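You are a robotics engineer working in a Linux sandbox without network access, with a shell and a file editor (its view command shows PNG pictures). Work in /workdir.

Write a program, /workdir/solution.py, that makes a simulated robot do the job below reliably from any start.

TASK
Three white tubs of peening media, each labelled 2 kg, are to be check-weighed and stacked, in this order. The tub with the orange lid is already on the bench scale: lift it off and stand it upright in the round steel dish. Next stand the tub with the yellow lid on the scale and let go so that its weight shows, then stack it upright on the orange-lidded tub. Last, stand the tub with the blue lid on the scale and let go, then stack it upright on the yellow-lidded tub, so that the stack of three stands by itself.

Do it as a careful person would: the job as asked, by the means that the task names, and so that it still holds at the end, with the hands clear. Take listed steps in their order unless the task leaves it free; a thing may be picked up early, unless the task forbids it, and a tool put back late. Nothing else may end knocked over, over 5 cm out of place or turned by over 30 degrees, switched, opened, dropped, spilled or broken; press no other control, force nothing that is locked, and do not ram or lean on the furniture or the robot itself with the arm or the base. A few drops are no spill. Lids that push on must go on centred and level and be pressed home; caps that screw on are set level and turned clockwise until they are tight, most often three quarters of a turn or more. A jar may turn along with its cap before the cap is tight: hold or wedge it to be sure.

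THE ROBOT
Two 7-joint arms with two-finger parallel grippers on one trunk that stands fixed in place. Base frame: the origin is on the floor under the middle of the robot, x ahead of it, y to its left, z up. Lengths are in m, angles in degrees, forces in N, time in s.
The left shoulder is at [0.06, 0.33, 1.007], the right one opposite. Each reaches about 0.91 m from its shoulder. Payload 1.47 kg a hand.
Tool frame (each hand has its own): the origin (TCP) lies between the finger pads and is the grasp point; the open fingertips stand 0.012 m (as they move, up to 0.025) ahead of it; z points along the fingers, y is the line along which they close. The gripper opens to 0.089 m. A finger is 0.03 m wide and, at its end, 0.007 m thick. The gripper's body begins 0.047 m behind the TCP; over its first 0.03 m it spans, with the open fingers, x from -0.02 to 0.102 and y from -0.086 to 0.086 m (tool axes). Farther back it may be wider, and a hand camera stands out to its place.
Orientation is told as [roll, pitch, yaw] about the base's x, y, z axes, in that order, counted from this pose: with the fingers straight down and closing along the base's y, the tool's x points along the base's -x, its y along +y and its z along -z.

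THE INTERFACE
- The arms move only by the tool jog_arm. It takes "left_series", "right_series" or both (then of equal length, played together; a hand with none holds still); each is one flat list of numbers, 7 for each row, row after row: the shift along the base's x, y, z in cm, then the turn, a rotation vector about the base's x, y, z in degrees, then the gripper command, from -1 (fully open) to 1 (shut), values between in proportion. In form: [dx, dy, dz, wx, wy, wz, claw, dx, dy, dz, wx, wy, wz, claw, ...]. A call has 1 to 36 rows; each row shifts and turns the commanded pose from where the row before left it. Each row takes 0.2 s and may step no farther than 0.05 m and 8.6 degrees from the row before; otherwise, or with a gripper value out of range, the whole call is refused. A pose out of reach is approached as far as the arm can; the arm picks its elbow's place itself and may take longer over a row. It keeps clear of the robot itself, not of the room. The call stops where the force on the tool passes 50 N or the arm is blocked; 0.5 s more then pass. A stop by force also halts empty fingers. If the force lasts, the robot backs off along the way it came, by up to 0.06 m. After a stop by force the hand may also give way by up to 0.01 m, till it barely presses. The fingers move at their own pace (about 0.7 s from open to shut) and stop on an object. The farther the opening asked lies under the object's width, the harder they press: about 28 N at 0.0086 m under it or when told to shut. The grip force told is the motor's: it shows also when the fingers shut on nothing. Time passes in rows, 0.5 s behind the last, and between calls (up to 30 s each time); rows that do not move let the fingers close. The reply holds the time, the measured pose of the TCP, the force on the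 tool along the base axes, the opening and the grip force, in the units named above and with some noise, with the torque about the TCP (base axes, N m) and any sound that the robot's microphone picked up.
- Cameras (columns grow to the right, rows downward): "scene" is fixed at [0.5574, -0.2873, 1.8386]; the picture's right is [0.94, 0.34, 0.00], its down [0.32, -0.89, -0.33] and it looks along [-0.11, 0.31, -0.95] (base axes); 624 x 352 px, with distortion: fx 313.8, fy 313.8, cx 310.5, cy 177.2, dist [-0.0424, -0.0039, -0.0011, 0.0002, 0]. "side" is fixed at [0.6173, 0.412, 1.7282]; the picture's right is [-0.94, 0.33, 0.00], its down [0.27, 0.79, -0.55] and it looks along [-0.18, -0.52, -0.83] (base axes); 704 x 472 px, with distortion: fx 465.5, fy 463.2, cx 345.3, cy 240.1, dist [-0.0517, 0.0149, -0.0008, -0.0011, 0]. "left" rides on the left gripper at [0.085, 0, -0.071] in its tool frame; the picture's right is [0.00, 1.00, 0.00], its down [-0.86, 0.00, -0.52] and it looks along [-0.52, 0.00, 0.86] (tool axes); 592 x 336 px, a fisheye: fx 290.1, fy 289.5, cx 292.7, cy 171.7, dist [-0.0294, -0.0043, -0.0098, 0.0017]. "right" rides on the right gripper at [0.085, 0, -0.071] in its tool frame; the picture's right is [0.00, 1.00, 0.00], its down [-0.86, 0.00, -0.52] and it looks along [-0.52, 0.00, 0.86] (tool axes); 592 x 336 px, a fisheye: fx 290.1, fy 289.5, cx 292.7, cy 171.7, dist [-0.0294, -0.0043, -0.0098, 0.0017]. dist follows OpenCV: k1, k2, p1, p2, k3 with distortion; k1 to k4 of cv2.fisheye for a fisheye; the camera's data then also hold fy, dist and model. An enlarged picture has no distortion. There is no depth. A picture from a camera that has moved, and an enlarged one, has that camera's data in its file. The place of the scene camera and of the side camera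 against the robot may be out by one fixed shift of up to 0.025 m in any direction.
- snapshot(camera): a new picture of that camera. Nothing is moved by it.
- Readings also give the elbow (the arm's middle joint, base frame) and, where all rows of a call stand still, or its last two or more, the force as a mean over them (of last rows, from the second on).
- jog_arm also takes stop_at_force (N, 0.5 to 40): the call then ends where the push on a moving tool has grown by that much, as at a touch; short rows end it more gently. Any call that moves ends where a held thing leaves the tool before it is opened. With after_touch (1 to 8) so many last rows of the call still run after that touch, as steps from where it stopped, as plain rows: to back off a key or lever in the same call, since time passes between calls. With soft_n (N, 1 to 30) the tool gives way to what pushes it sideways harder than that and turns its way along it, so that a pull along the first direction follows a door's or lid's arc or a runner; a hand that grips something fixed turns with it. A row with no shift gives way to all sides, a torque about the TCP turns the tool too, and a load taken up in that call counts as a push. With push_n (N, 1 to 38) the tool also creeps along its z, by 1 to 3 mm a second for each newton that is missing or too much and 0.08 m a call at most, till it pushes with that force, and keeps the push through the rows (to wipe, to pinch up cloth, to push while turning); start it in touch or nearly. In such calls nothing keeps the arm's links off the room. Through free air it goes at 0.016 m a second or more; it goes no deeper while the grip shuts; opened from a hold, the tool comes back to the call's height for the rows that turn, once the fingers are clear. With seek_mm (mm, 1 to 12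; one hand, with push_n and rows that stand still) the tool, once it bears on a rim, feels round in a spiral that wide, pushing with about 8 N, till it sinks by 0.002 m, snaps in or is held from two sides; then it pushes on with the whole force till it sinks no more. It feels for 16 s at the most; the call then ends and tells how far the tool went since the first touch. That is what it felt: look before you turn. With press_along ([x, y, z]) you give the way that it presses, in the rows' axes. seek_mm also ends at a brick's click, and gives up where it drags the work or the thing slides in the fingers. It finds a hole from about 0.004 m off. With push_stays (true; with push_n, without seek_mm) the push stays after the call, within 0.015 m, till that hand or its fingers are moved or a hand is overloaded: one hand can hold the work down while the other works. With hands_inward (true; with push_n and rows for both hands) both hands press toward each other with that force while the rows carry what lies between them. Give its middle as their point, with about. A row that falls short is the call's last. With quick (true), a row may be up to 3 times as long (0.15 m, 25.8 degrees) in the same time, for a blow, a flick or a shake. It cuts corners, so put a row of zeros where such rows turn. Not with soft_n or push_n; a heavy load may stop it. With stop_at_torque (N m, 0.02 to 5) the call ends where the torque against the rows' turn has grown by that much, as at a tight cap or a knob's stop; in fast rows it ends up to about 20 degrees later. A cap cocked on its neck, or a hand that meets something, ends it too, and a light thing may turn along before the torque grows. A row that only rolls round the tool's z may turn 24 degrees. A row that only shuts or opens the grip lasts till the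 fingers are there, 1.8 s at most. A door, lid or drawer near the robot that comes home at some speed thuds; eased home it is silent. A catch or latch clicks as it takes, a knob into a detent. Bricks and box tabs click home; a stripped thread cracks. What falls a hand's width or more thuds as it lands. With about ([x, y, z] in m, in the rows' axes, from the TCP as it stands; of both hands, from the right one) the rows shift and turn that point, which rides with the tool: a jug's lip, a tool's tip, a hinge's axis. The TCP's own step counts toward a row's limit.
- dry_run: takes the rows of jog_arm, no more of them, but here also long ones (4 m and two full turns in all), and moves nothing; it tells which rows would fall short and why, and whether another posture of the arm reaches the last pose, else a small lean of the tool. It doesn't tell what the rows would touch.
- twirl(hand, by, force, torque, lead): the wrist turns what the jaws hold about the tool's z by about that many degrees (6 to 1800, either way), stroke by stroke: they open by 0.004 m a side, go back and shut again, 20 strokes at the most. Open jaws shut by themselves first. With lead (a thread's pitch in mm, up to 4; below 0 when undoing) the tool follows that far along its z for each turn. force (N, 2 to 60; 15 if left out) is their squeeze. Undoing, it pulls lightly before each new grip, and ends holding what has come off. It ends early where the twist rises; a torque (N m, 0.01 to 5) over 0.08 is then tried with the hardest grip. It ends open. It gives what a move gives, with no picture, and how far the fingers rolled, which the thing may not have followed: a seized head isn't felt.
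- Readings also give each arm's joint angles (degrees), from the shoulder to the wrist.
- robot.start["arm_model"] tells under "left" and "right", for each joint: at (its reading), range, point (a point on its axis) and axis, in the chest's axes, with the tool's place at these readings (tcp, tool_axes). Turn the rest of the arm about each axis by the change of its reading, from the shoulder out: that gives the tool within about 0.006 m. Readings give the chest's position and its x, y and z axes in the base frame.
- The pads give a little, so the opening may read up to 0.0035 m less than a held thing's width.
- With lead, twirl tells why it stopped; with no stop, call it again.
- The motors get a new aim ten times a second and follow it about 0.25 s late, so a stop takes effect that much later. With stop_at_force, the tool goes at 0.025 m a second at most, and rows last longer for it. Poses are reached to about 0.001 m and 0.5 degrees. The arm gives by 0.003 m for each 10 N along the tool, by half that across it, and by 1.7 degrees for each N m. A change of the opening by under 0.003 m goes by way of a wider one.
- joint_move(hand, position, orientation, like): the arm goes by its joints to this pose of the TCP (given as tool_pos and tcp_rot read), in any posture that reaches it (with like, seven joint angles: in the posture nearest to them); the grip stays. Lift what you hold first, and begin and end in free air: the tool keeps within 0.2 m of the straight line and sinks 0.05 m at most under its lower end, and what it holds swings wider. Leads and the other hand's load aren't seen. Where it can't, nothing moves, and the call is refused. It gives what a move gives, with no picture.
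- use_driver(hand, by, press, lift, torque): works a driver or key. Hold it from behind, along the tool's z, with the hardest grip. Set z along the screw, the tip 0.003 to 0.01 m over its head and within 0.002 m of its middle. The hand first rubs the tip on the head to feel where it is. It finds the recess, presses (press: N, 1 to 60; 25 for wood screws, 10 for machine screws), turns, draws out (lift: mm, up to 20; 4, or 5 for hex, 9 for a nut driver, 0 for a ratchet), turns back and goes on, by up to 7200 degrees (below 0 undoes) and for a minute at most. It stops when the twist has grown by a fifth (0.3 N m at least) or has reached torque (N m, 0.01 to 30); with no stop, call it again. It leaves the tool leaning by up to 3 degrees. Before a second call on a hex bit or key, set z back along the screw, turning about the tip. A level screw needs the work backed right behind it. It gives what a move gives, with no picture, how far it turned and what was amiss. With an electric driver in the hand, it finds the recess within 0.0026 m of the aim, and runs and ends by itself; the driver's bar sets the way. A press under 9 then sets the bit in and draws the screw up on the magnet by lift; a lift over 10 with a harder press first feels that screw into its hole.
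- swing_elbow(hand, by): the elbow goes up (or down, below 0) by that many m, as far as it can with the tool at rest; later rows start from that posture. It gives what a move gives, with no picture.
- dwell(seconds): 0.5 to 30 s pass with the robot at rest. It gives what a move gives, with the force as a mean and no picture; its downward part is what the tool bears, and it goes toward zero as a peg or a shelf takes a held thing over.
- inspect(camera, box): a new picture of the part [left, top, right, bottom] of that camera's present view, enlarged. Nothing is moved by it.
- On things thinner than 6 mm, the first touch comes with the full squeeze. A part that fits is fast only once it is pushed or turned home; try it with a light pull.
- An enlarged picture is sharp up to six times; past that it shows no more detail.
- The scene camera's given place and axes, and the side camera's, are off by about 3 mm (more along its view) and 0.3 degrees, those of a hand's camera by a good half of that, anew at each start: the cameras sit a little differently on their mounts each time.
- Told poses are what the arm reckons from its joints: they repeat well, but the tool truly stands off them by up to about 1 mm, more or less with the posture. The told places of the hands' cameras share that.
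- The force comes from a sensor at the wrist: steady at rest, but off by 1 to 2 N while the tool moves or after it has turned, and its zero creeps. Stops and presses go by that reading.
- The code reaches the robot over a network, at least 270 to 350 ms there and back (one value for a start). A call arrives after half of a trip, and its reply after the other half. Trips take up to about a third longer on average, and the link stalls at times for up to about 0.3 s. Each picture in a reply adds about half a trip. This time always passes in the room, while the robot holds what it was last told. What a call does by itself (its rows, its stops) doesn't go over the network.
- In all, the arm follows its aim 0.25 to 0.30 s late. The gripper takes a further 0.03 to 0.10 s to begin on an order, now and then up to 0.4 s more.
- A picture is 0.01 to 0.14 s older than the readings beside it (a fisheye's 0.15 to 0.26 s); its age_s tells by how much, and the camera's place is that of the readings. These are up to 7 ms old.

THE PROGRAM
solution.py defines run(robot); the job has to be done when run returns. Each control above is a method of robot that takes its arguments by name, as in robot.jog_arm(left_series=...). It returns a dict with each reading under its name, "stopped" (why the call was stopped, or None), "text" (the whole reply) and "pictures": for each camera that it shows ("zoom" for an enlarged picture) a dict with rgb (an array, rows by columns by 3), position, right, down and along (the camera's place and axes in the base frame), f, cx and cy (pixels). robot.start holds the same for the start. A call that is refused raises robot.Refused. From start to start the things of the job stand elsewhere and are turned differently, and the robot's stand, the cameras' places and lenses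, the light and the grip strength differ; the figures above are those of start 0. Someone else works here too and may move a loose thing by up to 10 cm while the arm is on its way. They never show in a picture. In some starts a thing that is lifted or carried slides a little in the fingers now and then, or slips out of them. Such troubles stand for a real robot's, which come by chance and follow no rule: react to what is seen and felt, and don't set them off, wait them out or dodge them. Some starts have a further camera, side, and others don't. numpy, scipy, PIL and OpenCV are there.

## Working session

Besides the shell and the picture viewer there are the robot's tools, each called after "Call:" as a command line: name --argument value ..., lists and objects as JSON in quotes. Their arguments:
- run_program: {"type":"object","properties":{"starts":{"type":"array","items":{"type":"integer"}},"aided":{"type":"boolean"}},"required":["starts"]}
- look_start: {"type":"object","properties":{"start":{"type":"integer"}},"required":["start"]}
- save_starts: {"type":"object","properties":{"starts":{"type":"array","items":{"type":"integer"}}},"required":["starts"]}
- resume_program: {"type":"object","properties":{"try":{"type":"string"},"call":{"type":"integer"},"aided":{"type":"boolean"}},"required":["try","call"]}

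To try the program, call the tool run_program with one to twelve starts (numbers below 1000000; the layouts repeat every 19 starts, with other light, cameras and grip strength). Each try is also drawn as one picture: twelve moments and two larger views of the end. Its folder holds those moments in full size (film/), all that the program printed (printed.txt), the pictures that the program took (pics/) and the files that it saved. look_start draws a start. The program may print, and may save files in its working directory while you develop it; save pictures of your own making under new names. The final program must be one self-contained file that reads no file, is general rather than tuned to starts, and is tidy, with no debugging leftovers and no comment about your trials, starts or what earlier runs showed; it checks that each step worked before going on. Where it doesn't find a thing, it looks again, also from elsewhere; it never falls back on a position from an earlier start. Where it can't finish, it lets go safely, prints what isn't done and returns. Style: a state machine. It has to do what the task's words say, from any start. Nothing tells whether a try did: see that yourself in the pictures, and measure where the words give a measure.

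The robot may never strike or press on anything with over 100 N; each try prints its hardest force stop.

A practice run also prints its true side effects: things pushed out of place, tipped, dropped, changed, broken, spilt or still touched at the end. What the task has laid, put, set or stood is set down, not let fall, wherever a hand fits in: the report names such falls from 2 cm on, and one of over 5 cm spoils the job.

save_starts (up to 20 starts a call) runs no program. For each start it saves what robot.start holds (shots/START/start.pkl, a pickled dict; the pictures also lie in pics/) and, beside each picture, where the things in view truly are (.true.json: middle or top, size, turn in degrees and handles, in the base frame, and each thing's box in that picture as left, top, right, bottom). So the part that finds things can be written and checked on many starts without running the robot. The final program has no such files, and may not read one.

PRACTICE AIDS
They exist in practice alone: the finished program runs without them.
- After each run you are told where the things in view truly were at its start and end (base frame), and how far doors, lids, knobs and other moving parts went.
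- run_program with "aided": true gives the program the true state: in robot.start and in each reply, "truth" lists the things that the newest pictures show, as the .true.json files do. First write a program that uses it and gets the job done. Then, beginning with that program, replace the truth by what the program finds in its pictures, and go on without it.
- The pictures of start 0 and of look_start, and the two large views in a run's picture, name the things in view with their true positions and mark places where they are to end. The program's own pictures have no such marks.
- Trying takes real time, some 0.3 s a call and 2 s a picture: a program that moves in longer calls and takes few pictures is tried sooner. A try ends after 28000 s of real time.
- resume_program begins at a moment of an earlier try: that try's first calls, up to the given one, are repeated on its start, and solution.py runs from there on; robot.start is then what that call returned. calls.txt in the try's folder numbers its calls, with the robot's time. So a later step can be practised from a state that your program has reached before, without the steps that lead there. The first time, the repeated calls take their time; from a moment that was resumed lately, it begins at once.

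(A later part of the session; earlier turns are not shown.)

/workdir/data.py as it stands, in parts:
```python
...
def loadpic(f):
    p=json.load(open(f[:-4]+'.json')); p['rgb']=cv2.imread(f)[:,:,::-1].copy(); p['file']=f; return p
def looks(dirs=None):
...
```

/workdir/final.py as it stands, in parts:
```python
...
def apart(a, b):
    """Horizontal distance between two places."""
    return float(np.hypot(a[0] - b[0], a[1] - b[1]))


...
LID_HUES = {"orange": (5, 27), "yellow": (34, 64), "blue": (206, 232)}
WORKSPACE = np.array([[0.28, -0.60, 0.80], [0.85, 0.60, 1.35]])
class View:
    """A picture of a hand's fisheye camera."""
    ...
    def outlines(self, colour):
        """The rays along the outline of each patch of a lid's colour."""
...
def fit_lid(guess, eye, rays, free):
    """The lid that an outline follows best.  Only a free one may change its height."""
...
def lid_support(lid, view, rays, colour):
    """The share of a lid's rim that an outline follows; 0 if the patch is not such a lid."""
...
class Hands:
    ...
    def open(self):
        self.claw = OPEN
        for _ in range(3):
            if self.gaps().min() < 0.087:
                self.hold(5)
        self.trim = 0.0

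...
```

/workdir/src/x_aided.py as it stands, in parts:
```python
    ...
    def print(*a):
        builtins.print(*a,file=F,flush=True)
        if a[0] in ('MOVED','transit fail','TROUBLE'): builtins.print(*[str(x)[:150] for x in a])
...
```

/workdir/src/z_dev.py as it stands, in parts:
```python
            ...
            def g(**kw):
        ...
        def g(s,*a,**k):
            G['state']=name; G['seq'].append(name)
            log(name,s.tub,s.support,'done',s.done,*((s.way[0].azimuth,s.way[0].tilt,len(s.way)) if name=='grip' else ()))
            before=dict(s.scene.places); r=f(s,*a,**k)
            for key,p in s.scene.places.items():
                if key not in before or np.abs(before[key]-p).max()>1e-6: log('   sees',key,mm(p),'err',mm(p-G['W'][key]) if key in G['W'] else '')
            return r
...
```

```bash
cd /workdir && cat p8.py && cat sm.py lg.py && ls runs runs/015* | head -60 && time python3 p8.py .63
```

```text
exec(open('final.py').read())
import pickle,time,sys
st=pickle.load(open('shots/0/start.pkl','rb')); P=Planner(st)
def scene(sx,sy,step):
    S=Scene(); S.bench=.85; sc=np.array([sx,sy,.868])
    S.places=dict(scale=sc,orange=sc+[0,0,.12],blue=sc+[.01,-.16,.102],yellow=sc+[.02,.32,.102],dish=sc+[.02,.18,.024])
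    for tub,sup in Job.STEPS[:step]: S.places[tub]=S.seat(sup)
    return S
if __name__=='__main__':
  sx=float(sys.argv[1]); sy=-.07
  for step,(tub,sup) in enumerate(Job.STEPS):
    print(sx,tub,sup)
    on=step in(0,2,4)
    for dx in ((.06,0,-.06) if on else (.09,0,-.09)):
        row=[]
        for dy in ((.07,.05,.025,0,-.05) if on else (.1,.05,0,-.02,-.05,-.1)):
            S=scene(sx,sy,step); base=S.places['scale'] if on else S.places[tub]
            S.places[tub]=at_height(base+[dx,dy,0],S.places[tub][2]); p=S.places[tub]
            if apart(p,S.places['dish'])<.115 or (not on and abs(p[1]-sy)<.133): row.append('   x'); continue
            way,room=P.carry(p,S.seat(sup),S.obstacles(tub),.85); row.append(f'{room*1e3:4.0f}')
        print('   dx',f'{dx:5}',*row)
import sys,re,glob
# one line per carry: min gaps, max load, stops
for d in sys.argv[1:]:
  for f in sorted(glob.glob(d+'/log.txt')):
    print(f); out=[]; cur=None
    for l in open(f):
        w=l.split()
        if l.startswith('grip'): cur=dict(n=w[1][0]+'>'+w[2][0],g=[],m=0,s=[],t=0,lat=0); out.append(cur)
        m=re.search(r'#(\d+) .*F(\[\[.*?\]\]) gap (\S+) (\S+)',l)
        if m and cur:
            F=eval(m.group(2)); g=(float(m.group(3)),float(m.group(4)))
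            if max(g)<0.087:
                cur['g'].append(g); cur['m']=max(cur['m'],-F[0][2],-F[1][2]); cur['lat']=max(cur['lat'],(F[0][0]**2+F[0][1]**2)**.5)
                t=re.search(r'tilt (\d+)',l); cur['t']=max(cur['t'],int(t.group(1)) if t else 0)
            if 'stopped' in l: cur['s'].append('#'+m.group(1)+('LOST' if 'left the tool' in l else 'F' if 'force' in l else l[l.index('stopped'):][:60]))
        if '!!' in l or l.startswith(('turn_back','let_go','make_room')) or (l.startswith('search') and out): (cur['s'] if cur else out).append(l.strip()[:70] if '!!' in l else w[0])
    for c in out:
        if isinstance(c,str): print('  ',c); continue
        g=c['g'] or [(0,0)]
        print(f"  {c['n']} gap {g[0][0]*1e3:.0f}/{g[0][1]*1e3:.0f}>{g[-1][0]*1e3:.0f}/{g[-1][1]*1e3:.0f} load {c['m']:.1f} lat {c['lat']:.0f} tilt {c['t']}",*c['s'])
import sys,re
# lg.py file [from_call to_call]
L=open(sys.argv[1]).read().split('\n'); a,b=(int(x) for x in sys.argv[2:4]) if len(sys.argv)>2 else (0,9999)
n=0
for l in L:
    m=re.match(r'\s+#(\d+)',l)
    if m: n=int(m.group(1))
    if a<=n<=b:
        l=re.sub(r'stopped in row (\d+) \((\w)\w+ hand\): ',r'STOP\1\2 ',l).replace('the force on the tool changed by as much as wa','force').replace(', ',',').replace(' trim 0.0','').replace('gap 0.0889 0.0889','')
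        print(re.sub(' +',' ',l)[:190])
runs:
002_start0
003_start0
004_start2
005_start2
006_start2
007_start2
008_start2
009_start2
010_start12
010_start7
011_start7
012_start4
013_start0
013_start1
013_start2
013_start3
013_start5
013_start6
013_start7
013_start8
014_start1
014_start2
014_start3
015_start10
015_start11
015_start13
015_start14
015_start15
015_start16
015_start17
015_start18
015_start19
015_start20
015_start21
015_start9

runs/015_start10:
calls.txt
film
film.png
log.json
log.txt
pics
printed.txt
solution.py

runs/015_start11:
calls.txt
film
film.png
log.json
log.txt
pics
printed.txt
solution.py

runs/015_start13:
calls.txt
film
0.63 orange dish
   dx  0.06   28   28   28   19   19
   dx     0    x   28   27   26   19
   dx -0.06   28   28   28   28   19
0.63 yellow scale
   dx  0.09  -58  -35  -11  -11   -9    x
   dx     0   12   22   10    4    x    x
   dx -0.09   23   23   23   23   26    x
0.63 yellow orange
   dx  0.06   16   18   18   20   23
   dx     0    x   18   25   23   23
   dx -0.06   27   22   31   27   23
0.63 blue scale
   dx  0.09    x    x    9    2  -15  -38
   dx     0    x    x   16   16   16   14
   dx -0.09    x    x   16   16   16   16
0.63 blue yellow
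   dx  0.06  -34  -25  -37  -10    9
   dx     0    x  -27  -13    7   15
   dx -0.06   15   15   15   15   15
real	1m11.312s
user	1m3.868s
sys	0m6.620s
```

```bash
cd /workdir && python3 sm.py 'runs/014_start2' 'runs/015_start9' 'runs/015_start17' 'runs/015_start18' && grep -h -B1 -A7 "left the tool" runs/015_start17/log.txt runs/015_start9/log.txt | sed 's/, /,/g' | cut -c1-200 | head -70
```

```text
runs/014_start2/log.txt
  o>d gap 78/76>78/76 load 12.0 lat 3 tilt 1
  y>s gap 77/78>74/78 load 13.7 lat 6 tilt 1
  y>o gap 78/76>10/0 load 11.3 lat 2 tilt 0 #79LOST
  y>o gap 78/77>0/0 load 11.1 lat 3 tilt 0 #96LOST
  y>o gap 77/76>77/76 load 11.5 lat 3 tilt 1
  b>s gap 77/76>77/76 load 11.8 lat 3 tilt 1
  b>y gap 78/76>77/76 load 11.2 lat 3 tilt 2
runs/015_start9/log.txt
  o>d gap 77/78>77/78 load 12.2 lat 3 tilt 1
  y>s gap 75/79>73/78 load 13.8 lat 7 tilt 1
  y>o gap 74/78>71/78 load 12.2 lat 10 tilt 1
  b>s gap 78/78>78/0 load 21.1 lat 5 tilt 14 #113LOST turn_back #114stopped in row 6 (left hand): the arm was blocked; the comma #117F !! MOVED blue [631, -216, 992] [628, -223, 996] tilt 18 !! MOVED blue [628, -223, 996] [618, -202, 970] tilt 0
  b>s gap 77/78>0/6 load 11.3 lat 3 tilt 0 !! MOVED scale [630, -69, 868] [631, -63, 868] tilt 0 #136LOST
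  b>s gap 76/78>76/78 load 13.7 lat 6 tilt 1
  b>y gap 76/77>76/77 load 14.6 lat 5 tilt 2 search search search search search search search search let_go_safely
runs/015_start17/log.txt
  o>d gap 77/77>77/77 load 11.3 lat 4 tilt 1
  y>s gap 78/76>78/75 load 15.2 lat 5 tilt 5 !! MOVED yellow [578, -90, 993] [578, -88, 988] tilt 0
  y>o gap 75/78>72/78 load 14.7 lat 6 tilt 2 turn_back #116F
  y>o gap 77/78>0/50 load 10.9 lat 3 tilt 0 #135LOST
  y>o gap 77/77>76/76 load 11.9 lat 3 tilt 1
  b>s gap 77/76>76/76 load 13.4 lat 3 tilt 1
  b>y gap 76/78>0/0 load 10.3 lat 3 tilt 0 #211LOST
  b>y gap 76/76>3/0 load 12.0 lat 2 tilt 0 #228LOST
  b>y gap 76/76>70/76 load 14.0 lat 10 tilt 3 #256F search search search search search search search search let_go_safely
runs/015_start18/log.txt
  o>d gap 77/76>0/0 load 9.2 lat 2 tilt 0 #17LOST
  o>d gap 78/75>78/69 load 14.7 lat 10 tilt 2 #43F #44F #45F #46F #47F
  o>d gap 80/76>80/75 load 12.0 lat 7 tilt 0
  y>s gap 74/75>71/72 load 15.3 lat 27 tilt 3 turn_back #102F #103F #104F #105F !! MOVED yellow [485, -84, 989] [482, -80, 988] tilt 0 search let_go_safely
carry yellow orange done 2
    #135 t=292.4 tcp[577,-92,1023] F[[-0.6,-0.2,0.4],[0.3,0.2,-0.1]] gap 0.0 0.0499 trim 0.0 true [592,-132,988] tilt 0 stopped in row 6 (right hand): the held thing left the tool; the commanded  
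release yellow orange done 2
    #136 t=294.4 tcp[577,-91,1022] F[[0.1,-0.6,-0.3],[0.0,-0.0,-0.0]] gap 0.0889 0.0889 trim 0.0   
    #137 t=297.9 tcp[577,-92,1077] F[[0.2,-0.2,-0.3],[-0.1,0.2,-0.0]] gap 0.0889 0.0889 trim 0.0   
   sees yellow [577,-92,1032] err [-15,40,44]
verify yellow orange done 2
   sees yellow [593,-131,990] err [1,1,2]
next_step yellow orange done 2
--
carry blue yellow done 4
    #211 t=457.6 tcp[572,-88,1024] F[[1.4,0.4,0.4],[0.5,0.0,-0.2]] gap 0.0 0.0 trim 0.0 true [587,-87,988] tilt 0 stopped in row 6 (right hand): the held thing left the tool; the commanded  
release blue yellow done 4
    #212 t=459.5 tcp[571,-89,1024] F[[-0.1,-0.0,-0.3],[0.0,-0.0,-0.0]] gap 0.0889 0.0889 trim 0.0   
    #213 t=463.1 tcp[569,-92,1079] F[[-0.2,0.1,-0.6],[-0.1,-0.0,-0.3]] gap 0.0889 0.0889 trim 0.0   
   sees blue [577,-84,1034] err [-10,3,46]
verify blue yellow done 4
   sees blue [588,-85,990] err [1,2,2]
next_step blue yellow done 4
--
carry blue yellow done 4
    #228 t=500.0 tcp[584,-91,1065] F[[0.3,0.5,0.6],[0.2,-0.6,0.9]] gap 0.0031 0.0 trim 0.0 true [609,-120,988] tilt 0 stopped in row 8 (right hand): the held thing left the tool; the commanded  
release blue yellow done 4
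    #229 t=501.9 tcp[583,-91,1064] F[[-0.2,0.2,-0.2],[-0.1,0.0,0.2]] gap 0.0889 0.0889 trim 0.0   
    #230 t=505.4 tcp[581,-93,1119] F[[-0.2,0.1,-0.0],[-0.2,-0.0,0.2]] gap 0.0889 0.0889 trim 0.0   
   sees blue [589,-87,1075] err [-20,33,87]
verify blue yellow done 4
   sees blue [610,-119,991] err [1,1,3]
next_step blue yellow done 4
--
carry blue scale done 3
    #113 t=240.9 tcp[634,-229,988] F[[0.3,0.1,-20.8],[-0.3,-0.4,0.4]] gap 0.0775 0.0 trim 0.0 true [628,-216,993] tilt 14 stopped in row 8 (right hand): the held thing left the tool; the commanded  
turn_back blue scale done 3
carry blue scale done 3
    #114 t=243.5 tcp[635,-229,984] F[[-0.0,0.2,-21.1],[0.2,-0.2,0.7]] gap 0.0775 0.0 trim 0.0 true [631,-216,992] tilt 14 stopped in row 6 (left hand): the arm was blocked; the commanded pose is no ['
lower blue scale done 3
    #117 t=246.1 tcp[635,-229,984] F[[-1.7,1.2,-11.4],[0.1,-0.6,0.9]] gap 0.0775 0.0 trim 0.0 true [630,-216,991] tilt 13 stopped in row 1 (right hand): the force on the tool changed by as much as  ['
    #118 t=248.2 tcp[635,-230,983] F[[-2.3,1.1,-20.9],[2.3,-3.9,25.4]] gap 0.0775 0.0 trim 0.0 true [631,-216,992] tilt 14  ['stops so far: 1']
release blue scale done 3
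--
   !! MOVED scale [630,-69,868] [631,-63,868] tilt 0
    #136 t=284.3 tcp[616,-203,1005] F[[-0.5,-1.6,-7.0],[0.1,0.2,0.4]] gap 0.0 0.0056 trim 0.0 true [588,-196,970] tilt 0 stopped in row 7 (left hand): the held thing left the tool; the commanded p ['s
release blue scale done 3
    #137 t=286.2 tcp[616,-203,1006] F[[-0.2,-0.1,-0.1],[0.1,0.4,0.2]] gap 0.0888 0.0888 trim 0.0   ['stops so far: 1']
    #138 t=289.6 tcp[612,-205,1061] F[[-0.1,-0.2,0.0],[0.0,0.5,0.1]] gap 0.0888 0.0888 trim 0.0   ['stops so far: 1']
   sees blue [621,-200,1015] err [33,-4,45]
verify blue scale done 3
    #139 t=292.6 tcp[612,-205,1061] F[[-0.2,-0.0,-0.0],[0.2,0.5,0.0]] gap 0.0888 0.0888 trim 0.0   ['stops so far: 1']
   sees blue [588,-194,971] err [0,2,1]
```

```bash
cd /workdir && python3 lg.py runs/015_start9/log.txt 104 126; cat runs/015_start17/printed.txt | tail; sed -n 108,122p runs/015_start9/calls.txt | cut -c1-220; python3 lg.py runs/015_start18/log.txt 84 112
```

```text
 #104 t=223.1 tcp[627,-227,1028] F[[0.0,0.5,-0.3],[1.3,0.1,-0.3]] gap 0.0888 0.0888 
 sees blue [641,-228,971] err [1,2,1]
grip blue scale done 3 [125. -75.] [40. 50.] 6
 #107 t=227.1 tcp[633,-233,1014] F[[-0.1,0.4,-0.6],[1.5,0.2,-0.5]] gap 0.0888 0.0888 
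 #108 t=232.2 tcp[636,-232,960] F[[0.0,0.4,0.7],[0.3,0.0,-0.2]] gap 0.0888 0.0888 
 #111 t=235.6 tcp[636,-231,960] F[[1.9,1.1,0.5],[-3.7,-1.5,1.9]] gap 0.0775 0.0779 true [641,-230,970] tilt 0 
lift blue scale done 3
 #112 t=238.1 tcp[636,-231,960] F[[4.6,0.6,-5.6],[-3.2,-0.8,-10.0]] gap 0.0775 0.0779 true [641,-230,970] tilt 0 
carry blue scale done 3
 #113 t=240.9 tcp[634,-229,988] F[[0.3,0.1,-20.8],[-0.3,-0.4,0.4]] gap 0.0775 0.0 true [628,-216,993] tilt 14 STOP8r the held thing left the tool; the commanded 
turn_back blue scale done 3
carry blue scale done 3
 #114 t=243.5 tcp[635,-229,984] F[[-0.0,0.2,-21.1],[0.2,-0.2,0.7]] gap 0.0775 0.0 true [631,-216,992] tilt 14 STOP6l the arm was blocked; the commanded pose is no ['stops so far: 1']
lower blue scale done 3
 #117 t=246.1 tcp[635,-229,984] F[[-1.7,1.2,-11.4],[0.1,-0.6,0.9]] gap 0.0775 0.0 true [630,-216,991] tilt 13 STOP1r the force on the tool changed by as much as ['stops so far: 1']
 #118 t=248.2 tcp[635,-230,983] F[[-2.3,1.1,-20.9],[2.3,-3.9,25.4]] gap 0.0775 0.0 true [631,-216,992] tilt 14 ['stops so far: 1']
release blue scale done 3
 !! MOVED blue [631,-216,992] [628,-223,996] tilt 18
 #119 t=250.0 tcp[635,-230,987] F[[-0.1,-0.1,-0.6],[-0.4,0.6,22.0]] gap 0.0888 0.0901 ['stops so far: 1']
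 !! MOVED blue [628,-223,996] [618,-202,970] tilt 0
 #120 t=253.5 tcp[631,-231,1033] F[[0.2,-0.2,-0.8],[-0.4,-0.2,0.2]] gap 0.0888 0.0888 ['stops so far: 1']
 sees blue [640,-227,993] err [22,-25,23]
verify blue scale done 3
 #121 t=256.4 tcp[631,-231,1033] F[[0.2,-0.4,-0.6],[-0.3,-0.1,0.4]] gap 0.0888 0.0888 ['stops so far: 1']
 sees blue [618,-199,971] err [0,3,1]
next_step blue scale done 3
check_goal blue scale done 3
 #124 t=261.4 tcp[622,-88,1036] F[[0.2,-0.2,-0.6],[-0.3,0.0,0.2]] gap 0.0888 0.0888 ['stops so far: 1']
 sees scale [630,-66,871] err [0,3,3]
approach blue scale done 3
Stopped: a step has failed too often. Not done: stand the blue-lidded tub on the yellow-lidded tub.
tries [1, 1, 3, 1, 3, 9] {'search': 9, 'turn_back': 1} t 668.1
108 232.2 s jog_arm
109 232.6 s snapshot
110 233.1 s snapshot
111 235.6 s jog_arm
112 238.1 s jog_arm
113 240.9 s jog_arm
114 243.5 s jog_arm
115 243.8 s snapshot
116 244.4 s snapshot
117 246.1 s jog_arm
118 248.2 s jog_arm
119 250.0 s jog_arm
120 253.5 s jog_arm
121 256.4 s dwell
122 256.7 s snapshot
 #84 t=170.0 tcp[599,240,1028] F[[0.5,-0.3,-0.1],[-0.1,-0.1,-0.2]] gap 0.0888 0.0888 
 sees yellow [604,246,968] err [4,-4,-2]
grip yellow scale done 1 [ 70. -125.] [55. 35.] 12
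 #87 t=176.4 tcp[598,250,1013] F[[0.2,-0.2,-0.3],[-0.1,-0.7,-0.3]] gap 0.0888 0.0888 
 #88 t=181.5 tcp[601,249,958] F[[0.7,-0.3,-0.4],[-0.1,0.2,0.0]] gap 0.0888 0.0888 
 #91 t=185.0 tcp[600,251,960] F[[-1.3,4.6,3.4],[-3.5,-3.2,2.2]] gap 0.0737 0.0749 true [604,248,970] tilt 0 
lift yellow scale done 1
 #92 t=187.5 tcp[600,250,961] F[[1.1,4.4,-8.9],[-1.8,-2.4,-4.6]] gap 0.0737 0.0749 true [604,248,970] tilt 0 
carry yellow scale done 1
 #93 t=191.5 tcp[466,248,995] F[[5.8,12.1,-15.3],[-5.7,-12.1,-4.9]] gap 0.0737 0.0749 true [471,248,1007] tilt 3 
carry yellow scale done 1
 #94 t=197.1 tcp[466,46,994] F[[1.6,12.5,-11.6],[-1.5,-11.9,-8.2]] gap 0.0732 0.0732 trim -1.0 true [471,48,1005] tilt 3 
carry yellow scale done 1
 #95 t=200.8 tcp[467,-86,994] F[[-1.5,15.1,-6.2],[2.0,-14.6,-13.9]] gap 0.0715 0.0732 trim -1.0 true [472,-88,1001] tilt 1 
carry yellow scale done 1
 #98 t=206.9 tcp[580,-90,993] F[[-3.9,10.1,-6.3],[4.1,-9.5,-13.2]] gap 0.0715 0.0732 trim -0.3 true [586,-89,999] tilt 0 
turn_back yellow scale done 1
carry yellow scale done 1
 #99 t=211.4 tcp[467,-83,996] F[[-5.5,26.5,-5.6],[5.6,-26.1,-14.0]] gap 0.0715 0.0732 trim -0.3 true [473,-85,1002] tilt 0 
lower yellow scale done 1
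 #102 t=213.9 tcp[469,-84,991] F[[-1.1,3.2,-9.4],[0.6,-2.5,-9.2]] gap 0.0713 0.0725 trim -0.3 true [474,-84,997] tilt 1 STOP2l the force on the tool changed by as much as w 
 #103 t=215.3 tcp[470,-83,988] F[[-1.3,2.7,-9.6],[0.8,-1.9,-10.6]] gap 0.0713 0.0725 trim -0.3 true [476,-84,994] tilt 1 STOP2l the force on the tool changed by as much as w 
 #104 t=216.6 tcp[472,-83,985] F[[0.1,2.6,-9.1],[-0.4,-3.0,-9.0]] gap 0.0708 0.0725 trim -0.3 true [477,-84,990] tilt 1 STOP2l the force on the tool changed by as much as w ['heard: click']
 #105 t=218.0 tcp[473,-82,984] F[[-1.2,4.5,-6.7],[-1.0,-2.4,-4.4]] gap 0.0708 0.0725 trim -0.3 true [479,-84,989] tilt 0 STOP2l the force on the tool changed by as much as w 
 #106 t=220.1 tcp[477,-82,983] F[[-2.0,15.6,-4.3],[-1.0,-15.0,-0.9]] gap 0.0708 0.0725 trim -0.3 true [482,-84,989] tilt 0 
 #107 t=222.2 tcp[480,-82,983] F[[-2.0,26.4,-1.9],[-1.9,-28.2,1.2]] gap 0.0708 0.0725 trim -0.3 true [485,-84,989] tilt 0 
release yellow scale done 1
 !! MOVED yellow [485,-84,989] [482,-80,988] tilt 0
 #108 t=224.1 tcp[475,-83,984] F[[-1.0,7.2,3.0],[1.7,-8.1,-3.1]] gap 0.0893 0.0893 trim -0.3 
 #109 t=227.7 tcp[475,-81,1035] F[[-0.2,-0.1,0.2],[-0.1,-0.1,-0.2]] gap 0.0883 0.0888 
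 sees yellow [484,-82,992] err [2,-2,4]
verify yellow scale done 1
 #110 t=230.5 tcp[475,-81,1035] F[[-0.3,-0.2,0.2],[-0.1,-0.1,-0.2]] gap 0.0883 0.0888 
 sees yellow [485,-83,987] err [3,-3,-1]
next_step yellow scale done 1
check_goal yellow scale done 1
```

```bash
cd /workdir && cat p11.py data.py
```

```text
exec(open('final.py').read())
from data import *
import sys,collections
np.set_printoptions(precision=1,suppress=True,linewidth=150)
C=collections.Counter()
for d in sorted(glob.glob('runs/01[45]_start*'))[int(sys.argv[1])::2]:
    sup=None
    for l in looks([d]):
        t=l['tag'].split(); W=l['W']
        V=[View(loadpic(l['files'][c])) for c in ('left','right')]
        if t[0]=='check_goal': sup=t[1]
        if t[0] in('approach','grip','verify','lower'):
            for v in (V[:1],V[1:]):
                p=find_lid(v,t[1]); C['near',p is not None]+=1
                if p is None or np.abs(p-W[t[1]]).max()>.008: print('near',l['files']['left'][5:],t,None if p is None else (p-W[t[1]])*1e3)
        for k in LID_HUES:
            p=find_lid(V,k,W[k][2])
            if p is not None and apart(p,W[k])>.009: print('fixed',l['files']['left'][5:],t,k,(p-W[k])*1e3)
        if t[0]=='carry':
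            p=find_lid(V,sup,W[sup][2]) if sup in LID_HUES else find_shape(V,sup,W[sup][2],W[sup])
            far=apart(l['centre'],W[sup])>.06
            C[sup,'lookout' if far else 'over','none' if p is None else 'ok' if apart(p,W[sup])<.008 else 'BAD']+=1
            if p is not None and apart(p,W[sup])>.008: print('goal',l['files']['left'][5:],sup,far,(p-W[sup])*1e3)
for k in sorted(C,key=str): print(k,C[k])
import json,glob,os,pickle,cv2,numpy as np
def loadpic(f):
    p=json.load(open(f[:-4]+'.json')); p['rgb']=cv2.imread(f)[:,:,::-1].copy(); p['file']=f; return p
def looks(dirs=None):
    out=[]
    for d in dirs or (['runs/012_start4']+sorted(glob.glob('runs/013_start*'))):
        log=json.load(open(d+'/log.json'))
        fs=sorted(f for f in glob.glob(d+'/pics/*.png') if not os.path.basename(f).startswith('000'))
        cur=None
        for f,l in zip(fs,log):
            if l['cam']=='left':
                cur=dict(dir=d,tag=l['tag'],files={},centre=np.array(l.get('centre',[0,0,0]))); out.append(cur)
            cur['files'][l['cam']]=f; cur['W']={k:np.array(v) for k,v in l['W'].items()}
    return out
```

```bash
cd /workdir && cat > p12.py <<'E'
exec(open('final.py').read())
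from data import *
import sys
np.set_printoptions(precision=2,suppress=True,linewidth=150)
good=[]
for d in sorted(glob.glob('runs/01[45]_start*'))[int(sys.argv[1])::2]:
    for l in looks([d]):
        t=l['tag'].split(); W=l['W']
        for c in ('left','right'):
            v=View(loadpic(l['files'][c]))
            for k in LID_HUES:
              for h in (.984,):
                for rays in v.outlines(k):
                    aim=rays.mean(0); aim/=np.linalg.norm(aim)
                    lid=fit_lid(v.position+aim*(h-v.position[2])/aim[2],v.position,rays,False)
                    if not np.all((lid>WORKSPACE[0])&(lid<WORKSPACE[1])): continue
                    s=lid_support(lid,v,rays,k)
                    if s>.45:
                        if apart(lid,W[k])>.04: print('false',l['files'][c][5:],t[0],k,round(s,2),lid,'cam dist',round(apart(lid,v.position),2),'true',W[k])
                        elif t[0]=='search': good.append((k,round(s,2),round(apart(lid,v.position),2)))
print(sorted(good,key=lambda g:g[1])[:25],len(good))
E
(python3 p12.py 0 > /tmp/a0 & python3 p12.py 1 > /tmp/a1; wait); cat /tmp/a0 /tmp/a1 | cut -c1-700
```

```text
false 014_start1/pics/206_left.png verify blue 0.46 [0.7  0.2  0.98] cam dist 0.15 true [0.6  0.06 1.22]
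[('blue', 0.5, 0.09), ('blue', 0.54, 0.03), ('yellow', 0.54, 0.34), ('orange', 0.54, 0.11), ('blue', 0.54, 0.24), ('blue', 0.54, 0.16), ('blue', 0.54, 0.37), ('blue', 0.54, 0.35), ('blue', 0.58, 0.38), ('yellow', 0.58, 0.3), ('blue', 0.58, 0.32), ('yellow', 0.58, 0.33), ('blue', 0.58, 0.37), ('blue', 0.58, 0.35), ('yellow', 0.58, 0.36), ('blue', 0.58, 0.21), ('blue', 0.58, 0.13), ('yellow', 0.58, 0.22), ('blue', 0.58, 0.35), ('yellow', 0.58, 0.36), ('blue', 0.58, 0.33), ('blue', 0.58, 0.33), ('blue', 0.58, 0.09), ('blue', 0.58, 0.24), ('blue', 0.58, 0.08)] 72
false 015_start10/pics/036_right.png carry blue 0.46 [0.67 0.21 0.98] cam dist 0.15 true [ 0.59 -0.23  0.97]
false 015_start10/pics/038_right.png lower blue 0.46 [0.67 0.21 0.98] cam dist 0.15 true [ 0.59 -0.23  0.97]
false 015_start10/pics/052_right.png verify blue 0.5 [0.66 0.21 0.98] cam dist 0.16 true [ 0.59 -0.23  0.97]
[('blue', 0.46, 0.04), ('yellow', 0.5, 0.34), ('blue', 0.5, 0.08), ('yellow', 0.5, 0.33), ('blue', 0.54, 0.36), ('blue', 0.54, 0.33), ('blue', 0.54, 0.18), ('yellow', 0.54, 0.17), ('yellow', 0.54, 0.34), ('yellow', 0.54, 0.34), ('blue', 0.54, 0.08), ('yellow', 0.54, 0.19), ('blue', 0.54, 0.39), ('yellow', 0.54, 0.14), ('yellow', 0.58, 0.14), ('yellow', 0.58, 0.28), ('yellow', 0.58, 0.11), ('blue', 0.58, 0.32), ('blue', 0.58, 0.33), ('blue', 0.58, 0.33), ('yellow', 0.58, 0.31), ('blue', 0.58, 0.36), ('yellow', 0.62, 0.19), ('blue', 0.62, 0.16), ('blue', 0.62, 0.18)] 50
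```

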